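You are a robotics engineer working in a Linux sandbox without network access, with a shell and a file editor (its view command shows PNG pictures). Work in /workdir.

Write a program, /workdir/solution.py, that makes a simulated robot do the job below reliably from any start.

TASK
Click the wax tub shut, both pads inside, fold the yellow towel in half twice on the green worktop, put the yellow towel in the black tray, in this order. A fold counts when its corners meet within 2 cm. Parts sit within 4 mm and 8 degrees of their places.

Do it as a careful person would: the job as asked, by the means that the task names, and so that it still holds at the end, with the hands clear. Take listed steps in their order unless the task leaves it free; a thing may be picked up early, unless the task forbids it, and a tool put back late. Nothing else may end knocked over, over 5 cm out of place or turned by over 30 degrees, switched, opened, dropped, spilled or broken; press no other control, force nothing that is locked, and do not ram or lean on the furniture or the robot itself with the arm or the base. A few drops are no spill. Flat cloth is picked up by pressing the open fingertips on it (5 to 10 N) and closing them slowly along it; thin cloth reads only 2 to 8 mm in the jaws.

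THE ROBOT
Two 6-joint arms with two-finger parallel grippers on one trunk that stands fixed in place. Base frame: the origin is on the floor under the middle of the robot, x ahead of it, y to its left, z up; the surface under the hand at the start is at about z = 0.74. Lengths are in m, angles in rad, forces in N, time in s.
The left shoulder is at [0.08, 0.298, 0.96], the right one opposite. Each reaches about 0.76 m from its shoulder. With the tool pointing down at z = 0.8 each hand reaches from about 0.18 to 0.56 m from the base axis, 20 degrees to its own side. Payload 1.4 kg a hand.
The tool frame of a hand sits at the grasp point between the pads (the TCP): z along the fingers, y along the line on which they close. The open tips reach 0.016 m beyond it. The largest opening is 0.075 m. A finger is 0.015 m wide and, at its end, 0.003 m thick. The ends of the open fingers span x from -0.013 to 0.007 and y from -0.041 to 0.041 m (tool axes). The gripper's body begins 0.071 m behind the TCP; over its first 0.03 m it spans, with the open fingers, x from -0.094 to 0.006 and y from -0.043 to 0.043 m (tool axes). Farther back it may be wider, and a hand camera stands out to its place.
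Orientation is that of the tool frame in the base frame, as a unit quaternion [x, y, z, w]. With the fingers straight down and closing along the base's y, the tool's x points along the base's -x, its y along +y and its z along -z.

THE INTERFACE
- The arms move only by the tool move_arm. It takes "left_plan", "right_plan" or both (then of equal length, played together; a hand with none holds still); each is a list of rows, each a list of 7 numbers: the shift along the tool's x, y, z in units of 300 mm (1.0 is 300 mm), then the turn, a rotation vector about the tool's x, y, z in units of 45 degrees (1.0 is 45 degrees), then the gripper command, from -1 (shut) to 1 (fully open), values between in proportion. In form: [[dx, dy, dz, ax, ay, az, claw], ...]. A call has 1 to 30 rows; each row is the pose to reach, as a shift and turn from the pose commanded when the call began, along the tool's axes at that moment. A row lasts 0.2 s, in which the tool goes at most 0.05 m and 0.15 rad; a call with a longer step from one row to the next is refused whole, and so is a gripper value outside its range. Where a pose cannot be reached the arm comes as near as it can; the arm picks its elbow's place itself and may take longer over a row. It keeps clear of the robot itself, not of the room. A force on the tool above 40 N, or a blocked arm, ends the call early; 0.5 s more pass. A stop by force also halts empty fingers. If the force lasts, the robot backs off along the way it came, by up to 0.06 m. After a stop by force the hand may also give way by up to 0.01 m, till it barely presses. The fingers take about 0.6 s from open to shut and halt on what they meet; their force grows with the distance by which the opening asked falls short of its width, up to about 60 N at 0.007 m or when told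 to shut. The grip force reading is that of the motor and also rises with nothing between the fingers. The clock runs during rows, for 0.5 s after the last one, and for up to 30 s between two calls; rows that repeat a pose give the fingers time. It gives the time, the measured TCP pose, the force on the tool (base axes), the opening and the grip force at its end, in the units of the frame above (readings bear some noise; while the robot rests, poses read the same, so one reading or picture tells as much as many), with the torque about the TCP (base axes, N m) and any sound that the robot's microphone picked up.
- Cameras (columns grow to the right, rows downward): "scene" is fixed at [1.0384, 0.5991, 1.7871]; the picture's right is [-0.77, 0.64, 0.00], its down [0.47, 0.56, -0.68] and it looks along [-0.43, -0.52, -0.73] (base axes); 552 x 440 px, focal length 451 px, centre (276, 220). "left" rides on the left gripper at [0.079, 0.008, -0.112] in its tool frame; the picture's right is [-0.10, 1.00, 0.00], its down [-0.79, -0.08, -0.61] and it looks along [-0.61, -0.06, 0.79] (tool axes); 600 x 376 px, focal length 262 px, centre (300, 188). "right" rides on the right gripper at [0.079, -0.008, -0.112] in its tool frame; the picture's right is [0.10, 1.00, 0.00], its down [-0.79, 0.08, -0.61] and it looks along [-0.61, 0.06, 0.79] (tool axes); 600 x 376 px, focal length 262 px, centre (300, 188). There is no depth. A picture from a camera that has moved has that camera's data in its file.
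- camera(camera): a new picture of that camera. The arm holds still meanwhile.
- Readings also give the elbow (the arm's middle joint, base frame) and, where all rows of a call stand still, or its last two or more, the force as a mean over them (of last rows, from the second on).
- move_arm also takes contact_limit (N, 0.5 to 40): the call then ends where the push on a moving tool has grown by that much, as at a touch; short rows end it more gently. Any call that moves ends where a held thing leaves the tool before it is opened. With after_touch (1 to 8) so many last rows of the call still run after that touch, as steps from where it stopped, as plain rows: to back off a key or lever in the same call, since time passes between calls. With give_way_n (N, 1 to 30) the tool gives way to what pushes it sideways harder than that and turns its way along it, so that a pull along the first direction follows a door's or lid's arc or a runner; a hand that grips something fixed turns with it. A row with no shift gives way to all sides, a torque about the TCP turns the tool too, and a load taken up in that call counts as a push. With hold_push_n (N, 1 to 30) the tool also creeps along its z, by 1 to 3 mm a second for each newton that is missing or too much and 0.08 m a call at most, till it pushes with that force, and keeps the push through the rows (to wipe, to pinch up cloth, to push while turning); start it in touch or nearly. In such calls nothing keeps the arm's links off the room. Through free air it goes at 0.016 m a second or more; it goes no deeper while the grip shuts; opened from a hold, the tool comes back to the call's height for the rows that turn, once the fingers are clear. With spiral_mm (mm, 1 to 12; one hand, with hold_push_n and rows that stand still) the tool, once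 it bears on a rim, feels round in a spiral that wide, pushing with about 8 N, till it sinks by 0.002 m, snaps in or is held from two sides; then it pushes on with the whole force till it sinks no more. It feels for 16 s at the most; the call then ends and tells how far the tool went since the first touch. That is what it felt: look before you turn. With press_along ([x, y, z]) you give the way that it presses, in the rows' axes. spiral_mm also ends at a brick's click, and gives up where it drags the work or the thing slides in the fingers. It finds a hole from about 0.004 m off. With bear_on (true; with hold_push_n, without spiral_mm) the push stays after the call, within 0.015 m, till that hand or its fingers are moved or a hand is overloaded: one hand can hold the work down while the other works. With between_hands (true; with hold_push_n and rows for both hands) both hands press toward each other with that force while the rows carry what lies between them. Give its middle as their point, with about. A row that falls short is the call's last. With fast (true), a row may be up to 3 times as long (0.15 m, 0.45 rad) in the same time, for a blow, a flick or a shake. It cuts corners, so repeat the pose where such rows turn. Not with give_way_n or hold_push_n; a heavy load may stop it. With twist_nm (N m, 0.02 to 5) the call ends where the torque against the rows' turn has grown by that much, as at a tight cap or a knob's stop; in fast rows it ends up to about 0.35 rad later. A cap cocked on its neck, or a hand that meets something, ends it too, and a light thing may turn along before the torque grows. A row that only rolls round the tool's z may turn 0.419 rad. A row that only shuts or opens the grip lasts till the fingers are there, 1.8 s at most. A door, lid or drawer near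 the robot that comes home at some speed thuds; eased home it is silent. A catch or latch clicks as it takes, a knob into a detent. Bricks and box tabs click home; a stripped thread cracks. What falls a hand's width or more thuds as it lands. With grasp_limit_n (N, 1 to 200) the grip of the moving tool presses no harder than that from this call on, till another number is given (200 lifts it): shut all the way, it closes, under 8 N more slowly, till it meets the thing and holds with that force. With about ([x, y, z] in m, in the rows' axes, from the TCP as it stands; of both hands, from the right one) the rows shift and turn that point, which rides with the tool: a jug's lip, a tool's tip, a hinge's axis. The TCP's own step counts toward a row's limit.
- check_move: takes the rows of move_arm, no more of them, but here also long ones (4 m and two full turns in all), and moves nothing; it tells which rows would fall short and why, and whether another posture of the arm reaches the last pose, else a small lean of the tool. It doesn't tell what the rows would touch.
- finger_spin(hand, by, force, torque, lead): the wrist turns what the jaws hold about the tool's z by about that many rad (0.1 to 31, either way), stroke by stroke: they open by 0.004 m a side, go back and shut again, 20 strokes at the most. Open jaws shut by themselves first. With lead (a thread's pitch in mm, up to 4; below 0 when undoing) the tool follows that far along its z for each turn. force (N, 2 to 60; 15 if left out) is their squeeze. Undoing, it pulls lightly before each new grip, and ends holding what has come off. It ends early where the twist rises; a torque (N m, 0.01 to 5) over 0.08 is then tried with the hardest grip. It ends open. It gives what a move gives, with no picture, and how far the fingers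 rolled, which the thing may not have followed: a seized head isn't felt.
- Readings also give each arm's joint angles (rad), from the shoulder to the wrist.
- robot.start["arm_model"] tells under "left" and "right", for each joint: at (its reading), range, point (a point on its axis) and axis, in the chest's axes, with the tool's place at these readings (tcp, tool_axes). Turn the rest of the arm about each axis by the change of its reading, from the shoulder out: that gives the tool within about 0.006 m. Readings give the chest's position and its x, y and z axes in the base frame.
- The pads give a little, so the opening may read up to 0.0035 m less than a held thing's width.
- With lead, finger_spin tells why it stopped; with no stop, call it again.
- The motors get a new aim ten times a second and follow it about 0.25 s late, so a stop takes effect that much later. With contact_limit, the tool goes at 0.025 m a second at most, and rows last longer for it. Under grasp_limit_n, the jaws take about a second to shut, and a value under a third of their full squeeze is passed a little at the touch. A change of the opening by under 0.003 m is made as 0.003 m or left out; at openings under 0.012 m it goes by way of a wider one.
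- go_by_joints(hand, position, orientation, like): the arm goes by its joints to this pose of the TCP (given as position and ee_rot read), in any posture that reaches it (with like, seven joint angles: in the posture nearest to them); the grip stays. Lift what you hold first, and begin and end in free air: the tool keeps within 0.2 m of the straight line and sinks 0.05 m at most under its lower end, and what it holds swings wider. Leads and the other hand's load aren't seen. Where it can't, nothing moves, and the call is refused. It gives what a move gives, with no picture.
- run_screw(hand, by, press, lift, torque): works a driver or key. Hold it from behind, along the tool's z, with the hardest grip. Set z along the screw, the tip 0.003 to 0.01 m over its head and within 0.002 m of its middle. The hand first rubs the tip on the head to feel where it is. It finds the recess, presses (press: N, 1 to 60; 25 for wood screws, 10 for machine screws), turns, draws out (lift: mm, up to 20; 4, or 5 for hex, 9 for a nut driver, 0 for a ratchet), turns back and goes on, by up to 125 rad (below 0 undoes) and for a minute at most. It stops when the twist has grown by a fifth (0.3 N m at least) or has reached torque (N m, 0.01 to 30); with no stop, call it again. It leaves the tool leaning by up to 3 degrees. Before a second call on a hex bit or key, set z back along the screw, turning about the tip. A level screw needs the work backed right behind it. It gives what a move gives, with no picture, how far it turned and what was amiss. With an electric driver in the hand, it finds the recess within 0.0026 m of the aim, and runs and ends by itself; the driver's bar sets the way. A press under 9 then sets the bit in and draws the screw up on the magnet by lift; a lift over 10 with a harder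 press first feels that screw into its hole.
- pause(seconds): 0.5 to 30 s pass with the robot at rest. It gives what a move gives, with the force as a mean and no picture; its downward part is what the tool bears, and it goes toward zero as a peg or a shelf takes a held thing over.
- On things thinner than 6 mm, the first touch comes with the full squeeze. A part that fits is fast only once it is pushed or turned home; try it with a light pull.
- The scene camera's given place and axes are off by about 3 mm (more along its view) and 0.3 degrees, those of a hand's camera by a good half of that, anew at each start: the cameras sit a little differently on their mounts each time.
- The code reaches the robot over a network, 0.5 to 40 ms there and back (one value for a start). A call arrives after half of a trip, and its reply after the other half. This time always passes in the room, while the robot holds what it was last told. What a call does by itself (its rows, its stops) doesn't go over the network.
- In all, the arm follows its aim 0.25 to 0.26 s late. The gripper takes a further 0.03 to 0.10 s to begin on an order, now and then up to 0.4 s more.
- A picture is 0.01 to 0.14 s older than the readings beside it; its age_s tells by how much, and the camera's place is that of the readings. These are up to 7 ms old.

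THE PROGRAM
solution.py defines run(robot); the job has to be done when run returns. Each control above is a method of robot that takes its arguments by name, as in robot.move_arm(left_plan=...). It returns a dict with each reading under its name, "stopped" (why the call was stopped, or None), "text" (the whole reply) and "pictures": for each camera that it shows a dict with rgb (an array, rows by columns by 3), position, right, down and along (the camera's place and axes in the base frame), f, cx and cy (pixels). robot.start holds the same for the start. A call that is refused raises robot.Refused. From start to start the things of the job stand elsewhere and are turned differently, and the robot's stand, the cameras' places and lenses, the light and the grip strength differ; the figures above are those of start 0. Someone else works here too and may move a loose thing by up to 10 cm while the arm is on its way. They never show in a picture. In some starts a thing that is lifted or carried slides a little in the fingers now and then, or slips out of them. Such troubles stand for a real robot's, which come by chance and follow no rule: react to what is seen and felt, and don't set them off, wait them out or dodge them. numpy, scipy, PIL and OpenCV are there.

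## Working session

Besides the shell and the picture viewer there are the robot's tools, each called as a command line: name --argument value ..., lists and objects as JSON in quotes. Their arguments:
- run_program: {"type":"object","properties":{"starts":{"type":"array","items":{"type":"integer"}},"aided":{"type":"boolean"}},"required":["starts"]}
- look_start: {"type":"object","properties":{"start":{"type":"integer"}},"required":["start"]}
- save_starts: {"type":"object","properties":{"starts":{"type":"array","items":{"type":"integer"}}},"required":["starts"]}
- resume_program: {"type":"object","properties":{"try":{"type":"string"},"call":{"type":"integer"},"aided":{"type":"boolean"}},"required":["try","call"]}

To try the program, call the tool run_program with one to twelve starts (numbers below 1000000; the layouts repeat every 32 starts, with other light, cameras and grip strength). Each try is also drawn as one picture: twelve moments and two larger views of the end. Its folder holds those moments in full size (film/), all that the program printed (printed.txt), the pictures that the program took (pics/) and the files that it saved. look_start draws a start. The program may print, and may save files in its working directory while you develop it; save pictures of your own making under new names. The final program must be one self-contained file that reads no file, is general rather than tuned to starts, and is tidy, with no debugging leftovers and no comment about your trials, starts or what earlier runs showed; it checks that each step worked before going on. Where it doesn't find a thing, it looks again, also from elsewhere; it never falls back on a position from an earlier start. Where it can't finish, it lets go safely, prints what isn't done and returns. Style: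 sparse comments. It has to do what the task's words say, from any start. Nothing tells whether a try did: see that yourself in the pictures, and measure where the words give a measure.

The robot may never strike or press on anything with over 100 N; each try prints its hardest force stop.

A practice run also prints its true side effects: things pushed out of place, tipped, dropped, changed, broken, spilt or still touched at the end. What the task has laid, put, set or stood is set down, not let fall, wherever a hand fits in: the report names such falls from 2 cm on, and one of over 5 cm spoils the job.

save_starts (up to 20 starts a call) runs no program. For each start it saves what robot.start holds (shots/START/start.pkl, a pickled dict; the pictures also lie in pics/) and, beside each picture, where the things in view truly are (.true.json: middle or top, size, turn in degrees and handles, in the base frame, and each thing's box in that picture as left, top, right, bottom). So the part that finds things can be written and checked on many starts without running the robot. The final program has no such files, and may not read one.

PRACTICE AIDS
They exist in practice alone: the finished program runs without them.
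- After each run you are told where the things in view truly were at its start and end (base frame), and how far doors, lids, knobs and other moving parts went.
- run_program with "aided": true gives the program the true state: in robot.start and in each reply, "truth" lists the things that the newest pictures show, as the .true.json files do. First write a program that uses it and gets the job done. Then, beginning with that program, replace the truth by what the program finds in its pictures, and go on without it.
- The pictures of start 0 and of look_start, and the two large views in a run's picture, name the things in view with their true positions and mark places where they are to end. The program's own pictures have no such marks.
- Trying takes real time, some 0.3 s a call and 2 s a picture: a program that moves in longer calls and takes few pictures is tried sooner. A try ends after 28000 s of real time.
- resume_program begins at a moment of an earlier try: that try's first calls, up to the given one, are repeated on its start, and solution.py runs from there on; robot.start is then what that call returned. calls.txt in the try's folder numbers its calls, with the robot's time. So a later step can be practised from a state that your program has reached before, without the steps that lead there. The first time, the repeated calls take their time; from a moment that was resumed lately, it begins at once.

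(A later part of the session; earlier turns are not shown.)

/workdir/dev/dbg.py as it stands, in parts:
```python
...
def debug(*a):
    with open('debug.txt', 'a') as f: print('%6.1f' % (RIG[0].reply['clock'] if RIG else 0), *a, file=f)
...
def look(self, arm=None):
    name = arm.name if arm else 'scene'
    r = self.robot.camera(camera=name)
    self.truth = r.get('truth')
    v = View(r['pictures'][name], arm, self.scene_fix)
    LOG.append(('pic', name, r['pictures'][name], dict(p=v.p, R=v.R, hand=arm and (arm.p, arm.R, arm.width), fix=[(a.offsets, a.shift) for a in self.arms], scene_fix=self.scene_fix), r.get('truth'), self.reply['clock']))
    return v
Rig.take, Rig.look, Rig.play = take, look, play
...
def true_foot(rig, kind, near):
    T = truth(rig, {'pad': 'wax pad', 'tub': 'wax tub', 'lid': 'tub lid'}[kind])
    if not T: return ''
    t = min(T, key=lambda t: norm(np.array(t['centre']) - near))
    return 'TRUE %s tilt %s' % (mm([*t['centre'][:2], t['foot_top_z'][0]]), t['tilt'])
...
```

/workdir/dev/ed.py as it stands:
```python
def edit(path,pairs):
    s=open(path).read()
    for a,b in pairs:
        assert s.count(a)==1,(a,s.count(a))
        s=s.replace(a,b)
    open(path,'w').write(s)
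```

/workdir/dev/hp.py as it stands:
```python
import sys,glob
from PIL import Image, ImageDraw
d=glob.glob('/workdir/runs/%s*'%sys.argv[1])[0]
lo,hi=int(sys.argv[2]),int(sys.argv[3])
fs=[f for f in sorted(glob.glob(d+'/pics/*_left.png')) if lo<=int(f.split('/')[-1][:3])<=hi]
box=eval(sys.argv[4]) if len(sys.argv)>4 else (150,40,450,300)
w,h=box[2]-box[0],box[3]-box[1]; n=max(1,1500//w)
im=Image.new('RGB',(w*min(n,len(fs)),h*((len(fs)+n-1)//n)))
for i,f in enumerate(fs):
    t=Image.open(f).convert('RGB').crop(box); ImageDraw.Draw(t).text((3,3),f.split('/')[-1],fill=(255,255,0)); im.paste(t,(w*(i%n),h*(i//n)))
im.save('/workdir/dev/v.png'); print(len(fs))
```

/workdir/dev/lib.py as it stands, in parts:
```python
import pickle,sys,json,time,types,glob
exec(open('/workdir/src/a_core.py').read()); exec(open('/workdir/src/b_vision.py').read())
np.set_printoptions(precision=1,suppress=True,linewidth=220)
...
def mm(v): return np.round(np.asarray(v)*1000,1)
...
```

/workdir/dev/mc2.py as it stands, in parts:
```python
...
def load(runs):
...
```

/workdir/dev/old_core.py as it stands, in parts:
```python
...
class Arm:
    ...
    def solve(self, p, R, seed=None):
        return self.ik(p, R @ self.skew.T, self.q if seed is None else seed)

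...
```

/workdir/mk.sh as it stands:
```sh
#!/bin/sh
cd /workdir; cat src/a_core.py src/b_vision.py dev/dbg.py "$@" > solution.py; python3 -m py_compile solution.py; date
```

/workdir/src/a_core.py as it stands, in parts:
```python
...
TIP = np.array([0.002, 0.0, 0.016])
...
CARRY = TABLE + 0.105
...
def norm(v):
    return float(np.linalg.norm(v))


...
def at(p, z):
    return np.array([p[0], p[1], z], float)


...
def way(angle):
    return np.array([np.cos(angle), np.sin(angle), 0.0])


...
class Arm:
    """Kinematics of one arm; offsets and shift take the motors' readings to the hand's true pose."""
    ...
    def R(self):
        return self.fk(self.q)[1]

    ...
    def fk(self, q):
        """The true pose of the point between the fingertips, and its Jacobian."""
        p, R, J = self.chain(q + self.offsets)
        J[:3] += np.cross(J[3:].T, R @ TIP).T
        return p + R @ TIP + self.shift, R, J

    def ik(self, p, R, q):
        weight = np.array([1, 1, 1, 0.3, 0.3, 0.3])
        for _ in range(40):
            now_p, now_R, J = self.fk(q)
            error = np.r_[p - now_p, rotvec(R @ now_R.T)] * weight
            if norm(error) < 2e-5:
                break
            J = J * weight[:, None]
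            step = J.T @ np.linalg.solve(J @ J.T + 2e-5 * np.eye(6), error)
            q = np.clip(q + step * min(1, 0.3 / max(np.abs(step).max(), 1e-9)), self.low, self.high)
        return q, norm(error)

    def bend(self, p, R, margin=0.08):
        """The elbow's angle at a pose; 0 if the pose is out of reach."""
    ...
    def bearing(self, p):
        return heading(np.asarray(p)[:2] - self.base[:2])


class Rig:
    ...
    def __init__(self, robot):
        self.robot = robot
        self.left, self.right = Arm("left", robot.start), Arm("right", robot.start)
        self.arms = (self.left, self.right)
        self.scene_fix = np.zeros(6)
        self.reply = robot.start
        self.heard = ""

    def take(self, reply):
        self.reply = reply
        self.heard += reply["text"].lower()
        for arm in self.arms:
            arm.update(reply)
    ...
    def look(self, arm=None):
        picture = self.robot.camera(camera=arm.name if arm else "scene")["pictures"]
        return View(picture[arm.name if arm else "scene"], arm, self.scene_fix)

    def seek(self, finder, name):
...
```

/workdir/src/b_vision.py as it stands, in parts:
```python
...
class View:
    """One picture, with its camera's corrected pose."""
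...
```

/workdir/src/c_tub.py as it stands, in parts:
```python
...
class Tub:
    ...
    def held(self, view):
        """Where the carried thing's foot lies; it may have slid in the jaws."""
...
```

```bash
cd /workdir && python3 dev/hp.py 110_start1022 15 96 "(150,20,450,260)"; cp dev/v.png dev/v2.png; cut -d' ' -f1,2,4 runs/110_start1022/calls.txt | tr '\n' ';';  python3 dev/hp.py 110_start1018 15 120 "(175,20,425,220)"
```

```text
6
1 0.0 camera;2 0.1 camera;3 0.1 camera;4 3.3 move_arm;5 3.4 camera;6 3.4 camera;7 6.0 move_arm;8 6.0 camera;9 6.0 camera;10 9.6 move_arm;11 9.6 camera;12 9.6 camera;13 13.9 move_arm;14 17.1 move_arm;15 17.1 camera;16 19.2 move_arm;17 19.2 camera;18 19.3 camera;19 20.4 move_arm;20 20.5 camera;21 22.0 move_arm;22 22.1 camera;23 23.2 move_arm;24 23.2 camera;25 24.8 move_arm;26 26.0 move_arm;27 27.3 move_arm;28 28.2 move_arm;29 29.4 move_arm;30 30.8 move_arm;31 32.0 move_arm;32 33.2 move_arm;33 35.5 move_arm;34 36.8 move_arm;35 36.9 camera;36 36.9 camera;37 37.0 camera;38 39.8 move_arm;23
```

View /workdir/dev/v2.png

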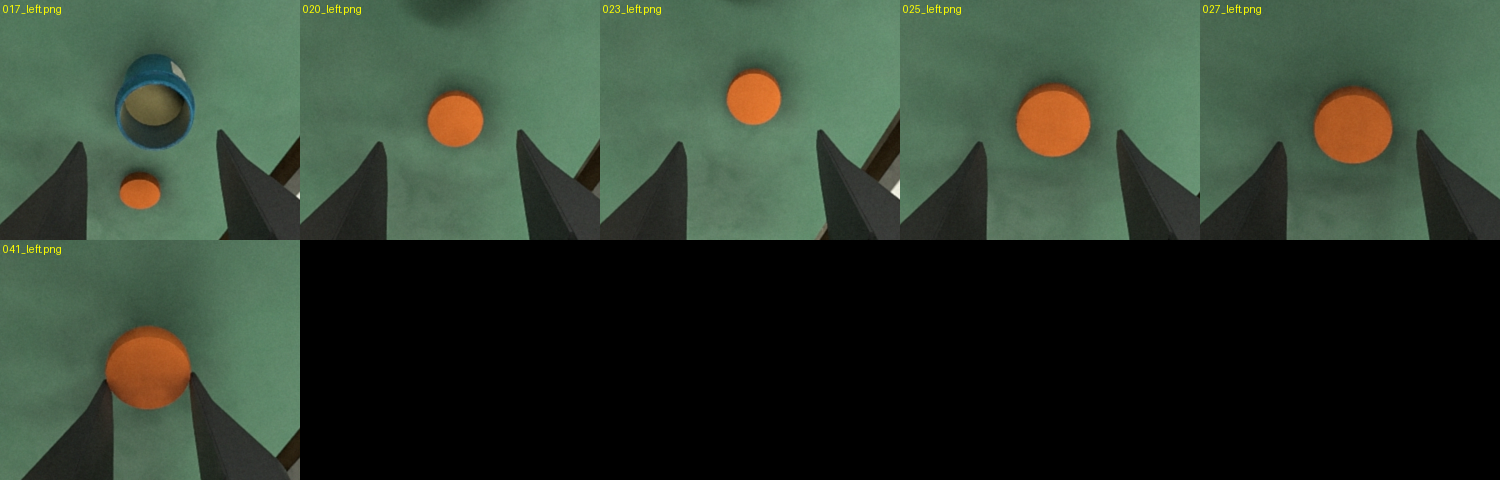

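View /workdir/dev/v.png

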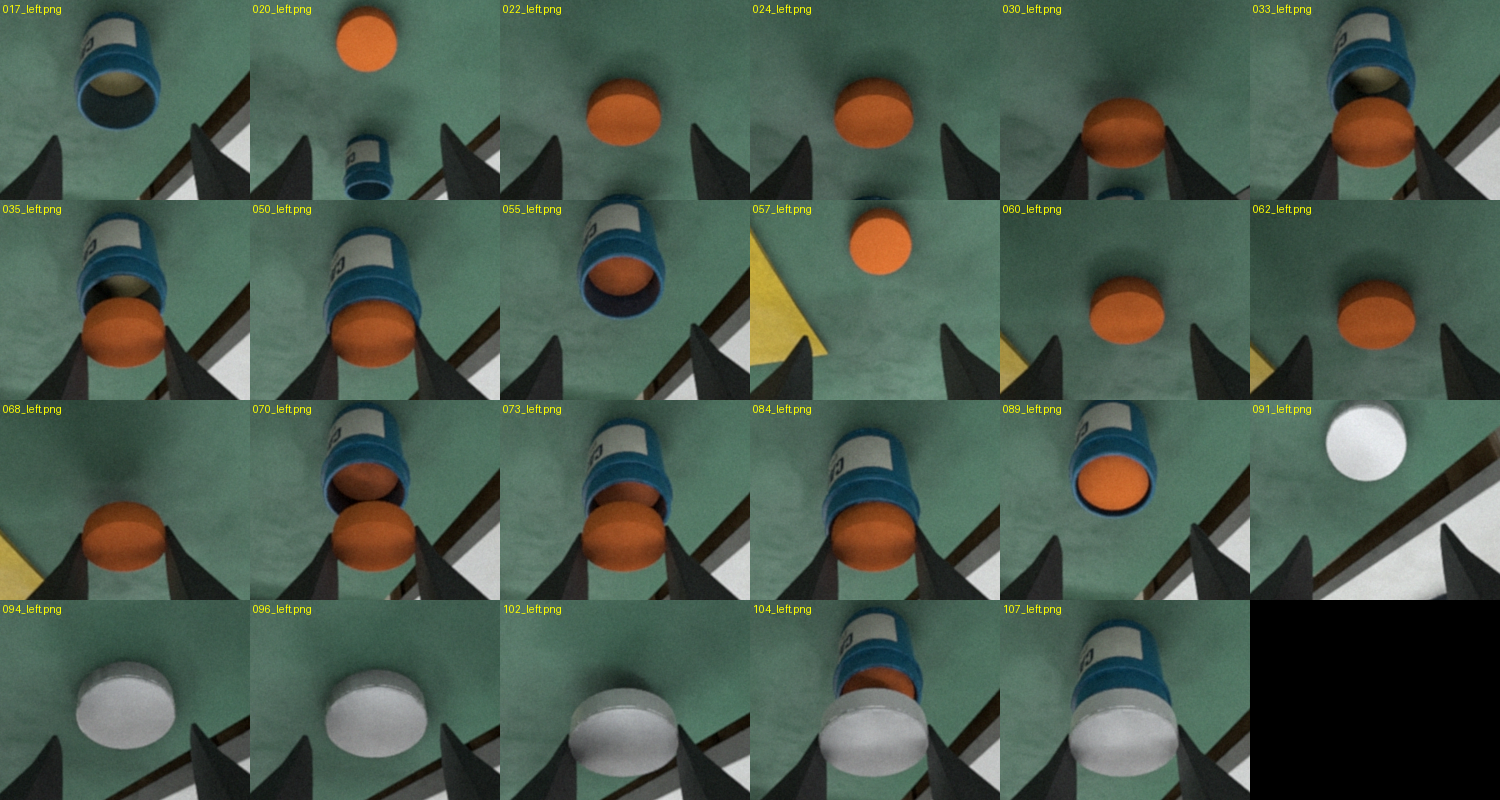

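```bash
cd /workdir && python3 dev/hp.py 110_start1020 100 200 "(150,0,450,260)"; cut -d' ' -f1,2,4 runs/110_start1020/calls.txt | tail -50 | tr '\n' ';'; ls runs/110_start1020/pics | grep png | tail -22 | tr '\n' ' '; cut -d' ' -f1,2,4 runs/110_start1018/calls.txt | tail -20 | tr '\n' ';'
```

```text
15
97 102.0 camera;98 103.8 move_arm;99 103.8 camera;100 103.9 camera;101 105.1 move_arm;102 105.1 camera;103 105.2 camera;104 106.3 move_arm;105 106.3 camera;106 106.4 camera;107 107.5 move_arm;108 107.5 camera;109 107.6 camera;110 108.8 move_arm;111 108.8 camera;112 108.9 camera;113 110.2 move_arm;114 110.2 camera;115 110.3 camera;116 111.7 move_arm;117 111.7 camera;118 111.7 camera;119 113.1 move_arm;120 113.1 camera;121 113.2 camera;122 113.2 camera;123 115.4 move_arm;124 117.9 move_arm;125 119.0 move_arm;126 120.7 move_arm;127 120.7 camera;128 122.0 move_arm;129 122.0 camera;130 123.4 move_arm;131 125.3 move_arm;132 126.2 move_arm;133 127.5 move_arm;134 128.7 move_arm;135 128.7 camera;136 130.1 move_arm;137 132.1 move_arm;138 133.0 move_arm;139 134.3 move_arm;140 135.5 move_arm;141 135.5 camera;142 136.9 move_arm;143 138.8 move_arm;144 139.7 move_arm;145 141.1 move_arm;146 142.6 move_arm;113_left.png 116_left.png 117_scene.png 119_left.png 120_scene.png 122_left.png 123_scene.png 125_left.png 126_scene.png 128_left.png 129_scene.png 131_left.png 132_scene.png 134_left.png 135_scene.png 137_left.png 138_scene.png 139_scene.png 145_scene.png 147_left.png 154_left.png 161_left.png 87 93.2 camera;88 96.6 move_arm;89 96.6 camera;90 98.1 move_arm;91 98.1 camera;92 99.3 move_arm;93 100.4 move_arm;94 101.8 move_arm;95 103.3 move_arm;96 104.3 move_arm;97 105.2 move_arm;98 106.2 move_arm;99 107.7 move_arm;100 109.2 move_arm;101 111.0 move_arm;102 113.0 move_arm;103 113.1 camera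;104 113.2 camera;105 113.2 camera;106 116.5 move_arm;
```

View /workdir/dev/v.png

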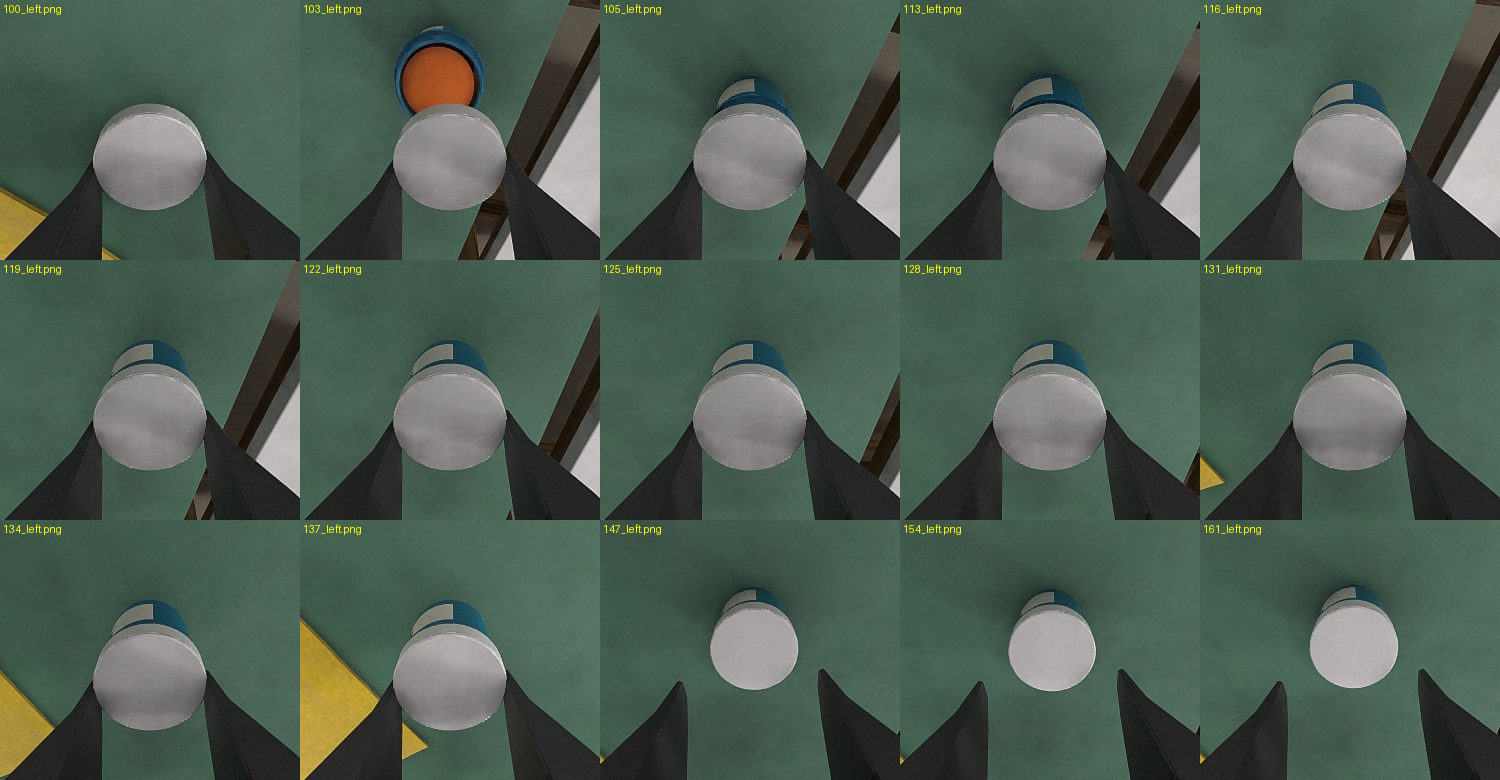

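```bash
cd /workdir && cat > dev/lagstat.py <<'E'
import sys,glob,re,numpy as np
np.set_printoptions(precision=1,suppress=True,linewidth=200)
num=lambda s: np.array(s.split(),float)
out=[]
pat=sys.argv[1].split(',')
for d in sorted(sum([glob.glob('/workdir/runs/%s*'%a) for a in pat],[])):
    try: T=open(d+'/debug.txt').read()
    except: continue
    E=[num(a)-num(b) for a,b in re.findall(r'held \w+ \[(.*?)\] \S+ \[.*?\] TRUE \[(.*?)\]',T)]
    if len(E)>3:
        E=np.array(E); r=np.linalg.norm(E-np.median(E,0),axis=1); out.append((d.split('/')[-1],len(E),r.max(),(r>7).sum()))
print(len(out),'runs; max resid percentiles',np.percentile([o[2] for o in out],[25,50,75,90,97]))
print([(o[0],round(o[2]),int(o[3])) for o in out if o[2]>12][-25:])
E
python3 dev/lagstat.py 0,1; grep -h "TEXT" runs/111*/debug.txt | cut -c1-200 | sort | uniq -c | sort -rn | head; grep -h -B3 -i "snap\|click" runs/111*/debug.txt | cut -c1-160 | head -12; python3 - <<'E'
import pickle,glob,numpy as np
S=pickle.load(open(sorted(glob.glob('/workdir/shots/*/start.pkl'))[0],'rb')); print(np.array(S['arm_model']['left']['range']))
E
```

```text
64 runs; max resid percentiles [ 3.3  4.7  6.1  7.  27.8]
[('075_start211', 31, 2), ('075_start216', 27, 3), ('111_start1016', 52, 20)]
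      1  129.3 TEXT ['heard: snap']
      1  125.2 TEXT ['heard: snap']
 125.2 align4 [ 0.2 -0.8  2.3] TRUE [415. 420. 740.] tilt 2
 128.3 entered | l tip [415.3 423.9 799. ] F [-1.3  0.   4.8] w 58.1 g 41
 128.3 held lid [413.4 424.6 795.7] 0.83 [1.4 1.2 3.3] TRUE [415. 420. 791.] tilt 3
 129.3 TEXT ['heard: snap']
--
 123.3 entered | l tip [389.5 443.5 798.7] F [-0.9 -0.4  1.5] w 58.4 g 44
 123.3 held lid [391.1 442.7 794.7] 0.95 [-1.3 -1.3  4. ] TRUE [389. 442. 794.] tilt 2
 124.3 press 8 | l tip [388.6 443.2 795.7] F [0.3 0.7 7.5] w 58.4 g 44
 125.2 TEXT ['heard: snap']
[[-2.58309  3.01942]
 [-1.53589  2.05949]
 [ 0.       0.     ]
 [ 0.03491  3.05433]
 [-1.53589  1.53589]
 [ 0.03491  3.10669]
 [-2.05949  2.05949]]
```

```bash
cd /workdir && cat > dev/t15.py <<'E'
exec(open('/workdir/dev/lib.py').read())
np.set_printoptions(precision=3,suppress=True,linewidth=220)
L=pickle.load(open(glob.glob('/workdir/runs/111_start%s*'%sys.argv[1])[0]+'/log.pkl','rb'))
S=pickle.load(open(sorted(glob.glob('/workdir/shots/*/start.pkl'))[0],'rb'))
arm=Arm('left',S)
# mount from the log
last=None
for l in L:
    if l[0]=='move': last=l[1]
    if l[0]=='pic' and l[1]=='left' and last:
        Rt=Rotation.from_quat(last['left_ee_rot']).as_matrix(); pt=np.array(last['left_position']); pic=l[2]
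        Rc=np.c_[pic['right'],pic['down'],pic['along']]; mR=Rt.T@Rc; mp=Rt.T@(np.array(pic['position'])-pt); fix=l[3]['fix'][0]
arm.offsets,arm.shift=fix
for f in sorted(glob.glob('/workdir/runs/110_start%s/pics/*_left.json'%sys.argv[1]))[int(sys.argv[2]):]:
    j=json.load(open(f)); Rc=np.c_[j['right'],j['down'],j['along']]; R=Rotation.from_matrix(Rc@mR.T).as_matrix(); p=np.array(j['position'])-R@mp
    o,s=arm.offsets,arm.shift; arm.offsets,arm.shift=o*0,s*0
    q,e=arm.ik(p+R@TIP,R,np.array([-arm.bearing(p),.7,1.4,.8,1.57,0])); arm.offsets,arm.shift=o,s
    P_,R_,_=arm.fk(q)
    q2,e2=arm.ik(at(P_,CARRY),R_,q)
    print(f[-13:],mm(P_),'lean %.1f'%np.degrees(np.arcsin(R_[:,2]@way(arm.bearing(P_)))),q,'%.4f'%e,'| rise',q2[2].round(2),'%.4f'%e2)
E
python3 dev/t15.py 1022 5; python3 dev/t15.py 1018 18
```

```text
017_left.json [383.8 439.5 843.6] lean -0.4 [-0.421  0.515  1.649  0.916  1.571  0.002] 0.0000 | rise 1.65 0.0000
020_left.json [512.  464.9 842. ] lean 0.5 [-0.358  1.136  0.551  1.377  1.572  0.017] 0.0000 | rise 0.53 0.0000
023_left.json [503.3 463.3 842.2] lean -1.3 [-0.361  1.129  0.571  1.396  1.571  0.007] 0.0000 | rise 0.55 0.0000
025_left.json [511.4 466.7 772.6] lean -1.0 [-0.361  1.2    0.705  1.185  1.572  0.007] 0.0000 | rise 0.38 0.0368
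027_left.json [513.  467.2 764. ] lean -0.2 [-0.361  1.193  0.751  1.131  1.571  0.007] 0.0000 | rise 0.38 0.0053
041_left.json [513.  468.2 771.8] lean -0.5 [-0.362  1.198  0.711  1.172  1.574  0.007] 0.0000 | rise 0.38 0.0351
070_left.json [565.3 538.3 839.1] lean 19.7 [-0.446  1.085  0.681  0.987  1.588  0.058] 0.0000 | rise 0.65 0.0000
073_left.json [565.7 527.5 829. ] lean 19.6 [-0.429  1.054  0.781  0.918  1.587  0.065] 0.0000 | rise 0.72 0.0000
084_left.json [565.6 532.6 807.9] lean 19.7 [-0.432  1.078  0.819  0.855  1.604  0.064] 0.0000 | rise 0.69 0.0000
089_left.json [569.1 533.3 844.3] lean 20.0 [-0.432  1.086  0.66   1.002  1.595  0.052] 0.0000 | rise 0.66 0.0000
091_left.json [325.2 579.1 845.1] lean 20.0 [-0.825  0.335  1.929  0.483  1.589  0.041] 0.0000 | rise 1.93 0.0000
094_left.json [328.5 573.8 773.5] lean 19.2 [-0.811  0.497  2.026  0.238  1.588  0.054] 0.0000 | rise 1.92 0.0000
096_left.json [327.2 574.8 765.2] lean 19.3 [-0.814  0.517  2.037  0.205  1.588  0.047] 0.0000 | rise 1.92 0.0000
102_left.json [329.1 576.1 773.3] lean 20.2 [-0.813  0.493  2.037  0.214  1.588  0.048] 0.0000 | rise 1.93 0.0000
104_left.json [573.1 523.6 836.7] lean 19.2 [-0.415  1.111  0.638  1.011  1.59   0.053] 0.0000 | rise 0.6 0.0000
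107_left.json [573.  531.8 810.2] lean 18.9 [-0.429  1.151  0.666  0.948  1.588  0.052] 0.0000 | rise 0.49 0.0000
121_left.json [579.8 533.4 806.7] lean 19.0 [-0.427  1.22   0.544  1.001  1.587  0.052] 0.0000 | rise 0.38 0.0623
```

```bash
cd /workdir && cat runs/*/debug.txt | grep -o "heard: [^']*" | sort | uniq -c | sort -rn | head; echo; for f in $(grep -l "inspect" runs/*/debug.txt); do awk '/MARK first/{exit} /AGAIN|STOP/{ $1=""; print substr($0,1,70)}' $f; done | sort | uniq -c | sort -rn | head -20; grep -l "inspect" runs/*/debug.txt | wc -l; grep -h " inspect " runs/0[4-9]*/debug.txt runs/1*/debug.txt | sed 's/.*inspect \[[^]]*\] //' | awk '{print $1}' | sort -n | awk '{a[NR]=$1} END{print NR, a[1],a[2],a[3],a[5],a[8],a[int(NR*.1)],a[int(NR*.5)]}'; sed -n 210,300p src/c_tub.py
```

```text
     61 heard: snap
      1 heard: thud

     23  AGAIN the pad needs another grip
      9  AGAIN the pad has moved
      6  AGAIN the pad has slipped
      3  AGAIN the lid needs another grip
      2  STOP stopped in row 6 (left hand): the held thing left the tool; the 
      2  STOP stopped in row 5 (left hand): the held thing left the tool; the 
      2  AGAIN the tub isn't where it was seen
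      2  AGAIN the lid doesn't snap on
      2  AGAIN a place is out of reach
      1  STOP stopped in row 2 (left hand): the force on the tool passed its l
      1  STOP stopped in row 11 (left hand): the held thing left the tool; the
      1  STOP stopped in row 1 (left hand): the force on the tool passed its l
      1  AGAIN the tub keeps moving
      1  AGAIN the pad isn't where it was seen
      1  AGAIN the pad had to be drawn nearer
      1  AGAIN the lid is out of reach
      1  AGAIN the lid has moved
64
148 0.57 0.61 0.64 0.81 0.86 0.89 0.97
        self.pick(kind, foot, self.TILTS)
        raise Again(f"the {kind} needs another grip")

    def inspect(self):
        """Looks into the tub with the empty hand, and presses a cocked pad down. Returns the number of pads in it."""
        rig, arm = self.rig, self.arm
        for _ in range(3):
            tub, R, view = self.hover("tub", self.nearest("tub", arm.p), self.TILTS)
            tub, share = fit_round(view, "mouth", tub, height=0.004, reach=5)
            top, fit = filling(view, tub)
            debug('inspect', mm(tub), round(share, 2), true_foot(rig, 'tub', tub), mm(top), round(fit, 2), [t['foot_top_z'] + [t['tilt']] for t in truth(rig, 'wax pad')])
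            self.level = tub[2]
            if share > 0.7 and fit > 0.85 and top < 0.068:
                return int(top > 0.03) + int(top > 0.053)
            rig.move({arm: [(tub + UP * (RIM + 0.025), R)]}, opening=0.0, hold=3)
            rig.move({arm: [(tub + UP * (RIM - 0.008), R)]}, step=0.006)
            self.let_go(0.0)
        raise Trouble("a pad is stuck in the tub's mouth")

    def enter(self, depth):
        """Lowers the carried thing onto the tub, to a depth below the rim. Returns how deep it has got."""
        rig, arm = self.rig, self.arm
        for _ in range(5):
            tub, R, view = self.hover("tub", at(self.nearest("tub", arm.p), self.level), [self.tilt])
            mouth, share = fit_round(view, "mouth", tub, height=0.002, reach=6)
            mouth = mouth if share > 0.4 else tub
            tub = fit_round(view, "tub", mouth, reach=4)[0]
            debug('align', mm(tub), mm(mouth), round(share, 2), true_foot(rig, 'tub', tub), 'tilt', self.tilt)
            mouth = mouth + UP * (RIM + 0.001)
            above = mouth + UP * 0.016 - R @ self.carried[1]
            rig.move({arm: [(above + UP * 0.008, R), (above, R)]}, step=0.012)
            view = rig.look(arm)
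            self.held(view)
            now, share = fit_round(view, "tub", tub, reach=6)
            debug('align2', mm(now), round(share, 2), true_foot(rig, 'tub', tub))
            if share > 0.2 and norm(now - tub) < 0.004:
                mouth += now - tub
                break
            if view.bare(silhouette(view, "tub", tub)) < 0.03:
                break
            self.look(arm)
        else:
            raise Again("the tub keeps moving")
        rig.settle({arm: mouth + UP * 0.006 - arm.R @ self.carried[1]}, across=0.003, height=0.0025)
        for _ in range(2):
            # The shoulder alone does the lowering, on an arc that is aimed at the mouth.
            arc = arm.fk(arm.q)[2][:3, 1]
            gap = (arm.p + arm.R @ self.carried[1] - mouth)[2]
            rig.settle({arm: mouth + arc * gap / arc[2] - arm.R @ self.carried[1]}, across=0.0006, height=0.01, tries=4)
        debug('align3', mm(self.held(rig.look(arm)) - mouth), true_foot(rig, 'tub', tub))
        rig.creep({arm: arm.motor + np.eye(6)[1] * ((gap + 0.003) / -arc[2] + arm.lag(arm.q))})
        debug('align4', mm(self.held(rig.look(arm)) - mouth), true_foot(rig, 'tub', tub))
        rig.settle({arm: mouth - UP * depth - arm.R @ self.carried[1]}, across=0.002, height=0.002, tries=3)
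        show(rig, 'entered')
        return (mouth - self.held(rig.look(arm)))[2]

    def insert_pad(self):
        for _ in range(3):
            if self.enter(0.006) > 0.0015:
                return self.let_go(0.056)
        raise Again("the pad doesn't go in")

    def cap(self):
        """Seats the lid and presses harder and harder till it snaps."""
        rig, arm = self.rig, self.arm
        for _ in range(3):
            if self.enter(0.01) > 0.005:
                rig.heard = ""
                for force in (8, 14, 20, 26, 32):
                    rig.play({arm: [(rig.bearing_on(arm, -force * UP), 0.0)] * 2})
                    show(rig, 'press %d' % force)
                    if "snap" in rig.heard or "click" in rig.heard:
                        rig.play({arm: [(arm.motor, 0.0)] * 2})
                        return self.let_go()
        raise Again("the lid doesn't snap on")

    def is_shut(self):
        view = self.rig.look(self.arm)
        tub = at(self.known("tub")[0], self.level)
        lid, share = fit_round(view, "lid", tub + UP * 0.052, height=0.004, reach=12, close=True)
        debug('shut', mm(lid - tub), share, true_foot(self.rig, 'lid', tub), true_foot(self.rig, 'tub', tub))
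        return share > 0.6 and abs(lid[2] - tub[2] - 0.052) < 0.006

    def close(self, views):
        for view in views:
            if view.arm is not self.rig.right:
                self.note(view, KINDS[::-1])
        why = ""
        for _ in range(14):
            try:
                if self.inspect() < 2:
```

```bash
cd /workdir && cp src/c_tub.py dev/c_tub_v2.py && cp src/a_core.py dev/a_core_v2.py && python3 - <<'E'
exec(open('dev/ed.py').read())
edit('src/a_core.py',[
("""            J = J * weight[:, None]
            step = J.T @ np.linalg.solve(J @ J.T + 2e-5 * np.eye(6), error)
""","""            J = J * weight[:, None]
            step = J.T @ np.linalg.solve(J @ J.T + 2e-5 * np.eye(6), error)
            stuck = np.where(step > 0, q >= self.high, q <= self.low)
            if stuck.any():
                step = np.linalg.lstsq(J * ~stuck, error, rcond=1e-3)[0]
"""),
("""        self.heard = ""

    def take(self, reply):
        self.reply = reply
        self.heard += reply["text"].lower()
""","""        self.snapped, self.rested = False, True

    def take(self, reply):
        self.reply, self.rested = reply, False
        self.snapped |= "heard: snap" in reply["text"]
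"""),
("""        picture = self.robot.camera(camera=arm.name if arm else "scene")["pictures"]
        return View(picture[arm.name if arm else "scene"], arm, self.scene_fix)
""","""        if arm and not self.rested:
            # A hand comes to rest later than its readings do.
            self.take(self.robot.pause(seconds=0.7))
            self.rested = True
        name = arm.name if arm else "scene"
        return View(self.robot.camera(camera=name)["pictures"][name], arm, self.scene_fix)
"""),
])
edit('dev/dbg.py',[
("""    name = arm.name if arm else 'scene'
    r = self.robot.camera(camera=name)
""","""    name = arm.name if arm else 'scene'
    if arm and not self.rested:
        self.take(self.robot.pause(seconds=0.7)); self.rested = True
    r = self.robot.camera(camera=name)
    if 'heard' in r.get('text', ''): debug('CAMTEXT', r['text'])
"""),
])
edit('src/c_tub.py',[
("""        debug('align3', mm(self.held(rig.look(arm)) - mouth), true_foot(rig, 'tub', tub))
""",""),
("""        debug('align4', mm(self.held(rig.look(arm)) - mouth), true_foot(rig, 'tub', tub))
""",""),
])
E
python3 dev/t15.py 1022 8; python3 dev/t15.py 1018 27; grep -h -i "heard" runs/*/debug.txt | head -3; python3 - <<'E'
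import pickle,glob
L=pickle.load(open('/workdir/runs/111_start1022/log.pkl','rb'))
for l in L:
    if l[0]=='move' and 'heard' in l[1]['text']: print({k:v for k,v in l[1].items() if k not in('truth',) and not k.startswith(('left_','right_','chest'))})
E
sed -n 60,125p src/c_tub.py
```

```text
025_left.json [511.4 466.7 772.6] lean -1.0 [-0.361  1.2    0.705  1.185  1.572  0.007] 0.0000 | rise 0.38 0.0015
027_left.json [513.  467.2 764. ] lean -0.2 [-0.361  1.193  0.751  1.131  1.571  0.007] 0.0000 | rise 0.38 0.0002
041_left.json [513.  468.2 771.8] lean -0.5 [-0.362  1.198  0.711  1.172  1.574  0.007] 0.0000 | rise 0.38 0.0014
107_left.json [573.  531.8 810.2] lean 18.9 [-0.429  1.151  0.666  0.948  1.588  0.052] 0.0000 | rise 0.49 0.0000
121_left.json [579.8 533.4 806.7] lean 19.0 [-0.427  1.22   0.544  1.001  1.587  0.052] 0.0000 | rise 0.38 0.0027
 114.0 TEXT ['heard: snap']
 188.3 TEXT ['heard: snap', 'stops so far: 1, the hardest at 43 N']
 127.0 TEXT ['heard: snap']
{'stopped': None, 'text': "clock: 125.2\nleft_position: [0.3909, 0.4523, 0.8087]\nleft_ee_rot: [-0.21, 0.977, 0.003, 0.018]\nleft_contact_force: [2.4, 0.0, 14.4]\nleft_ft_torque: [0.18, 0.07, 0.02]\nleft_grip_width: 0.0584\nleft_grip_force: 43.4\nleft_joint angles: [-0.431, 0.642, 0.0, 1.669, 0.794, 1.569, -0.007]\nleft_elbow: [0.222, 0.3753, 1.1708]\nright_position: [0.2934, -0.3806, 0.9521]\nright_ee_rot: [-0.036, 0.999, -0.004, -0.001]\nright_contact_force: [0.3, 0.2, 0.3]\nright_ft_torque: [-0.01, -0.02, 0.01]\nright_grip_width: 0.0\nright_grip_force: 38.1\nright_joint angles: [-0.269, 0.066, 0.0, 1.868, 1.208, 1.578, -0.34]\nright_elbow: [0.0958, -0.3097, 1.2229]\nleft joints allow a turn about the tool's z of: [2.094, -2.094]\nchest position: [-0.0002, -0.0002, 0.9598]\nchest axes: [[1.0, 0.0, 0.0001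], [0.0, 1.0, 0.0002], [-0.0001, -0.0002, 1.0]]\nheard: snap", 'clock': 125.2, "left joints allow a turn about the tool's z of": [2.094, -2.094], 'heard': 'snap'}
            self.things += [(kind, foot) for foot in feet[:2 if kind == "pad" else 1]]

    def look(self, arm=None):
        view = self.rig.look(arm)
        self.note(view, [kind for kind in KINDS[::-1] if not (self.carried and self.carried[0] == kind)])
        return view

    def postures(self, p, tilts):
        """The orientations in which the hand gets to p and the air above it: upright, clear and unstretched ones first."""
        options, arm, others = [], self.arm, self.others(p)
        for turn in np.radians([0, 20, -20, 40, -40, 60, -60, 80, -80, 100, -100]):
            for tilt in tilts:
                R = facing(arm.bearing(p) + turn, tilt)
                room = min(clearance(p, R, OPEN, others), 0.015)
                if room > -0.004 and (p - 0.13 * R[:, 2])[0] > 0.23:
                    options.append((0.002 * abs(turn) + 0.0005 * norm(rotvec(arm.R.T @ R)) + 0.02 * abs(tilt) - room, False, tilt, R))
        while options:
            options.sort(key=lambda option: -option[0])
            cost, rated, tilt, R = options.pop()
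            if not rated:
                bend = arm.bend(p, R)
                options += [(cost + 0.012 * max(0.95 - bend, 0), True, tilt, R)] if bend else []
            elif self.rig.allows(arm, [(at(p, max(CARRY, p[2] + 0.04)), R), (p, R)]):
                yield R, tilt

    def travel(self, p, R, **options):
        arm = self.arm
        high = max(CARRY, p[2])
        path = [(at(arm.p, high), arm.R)] if arm.p[2] < high - 0.015 else []
        if norm(rotvec(arm.R.T @ R)) > 2.3:
            # The short way round might lead past the wrist's stop.
            midway = at(arm.p + p + 0.3 * (arm.base - p), 2 * high) / 2
            path.append((midway, facing(arm.bearing(midway), self.tilt)))
        return self.rig.move({arm: path + [(at(p, high), R)] + ([(p, R)] if p[2] < high else [])}, **options)

    def nearest(self, kind, p):
        """The nearest thing of a kind; if none is known, it is sought from several places."""
        for place in (None, (0.3, 0.3), (0.42, 0.15), (0.38, 0.48), (0.26, 0.1), (0.26, 0.5), (0.47, 0.3)):
            if self.known(kind):
                return min(self.known(kind), key=lambda foot: norm(foot[:2] - p[:2]))
            if place:
                self.travel(at(place, 0.95), facing(self.arm.bearing(place), 0.3 * (place[0] > 0.35)), hold=2)
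                self.look(self.arm)
            self.look()
        raise Trouble(f"the {kind} can't be found")

    def hover(self, kind, foot, tilts):
        """Goes above a thing, following it if it is moved. Returns its foot, the hand's orientation and the view."""
        rig, arm = self.rig, self.arm
        for _ in range(8):
            R, self.tilt = next(self.postures(foot + UP * RIM * (kind == "tub"), tilts), (None, self.tilt))
            if R is None:
                raise Again(f"the {kind} is out of reach")
            p = at(foot, CARRY)
            if self.carried:
                # The camera has to see past what is carried.
                beyond = p + np.cross(R[:, 1], UP) * np.clip(0.03 - 0.09 * self.tilt, 0, 0.04)
                p = next((q for q in (beyond, (p + beyond) / 2) if rig.allows(arm, [(q, R)])), p)
            self.travel(p, R, opening=arm.opening if self.carried else OPEN, hold=2)
            view = self.look(arm)
            if self.carried:
                self.held(view)
            now, share = fit_round(view, kind, foot, height=1e-4 if self.carried else 0.004, reach=14)
            if share > 0.25 and norm(now[:2] - foot[:2]) < 0.012:
                return now, R, view
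            self.look()
```

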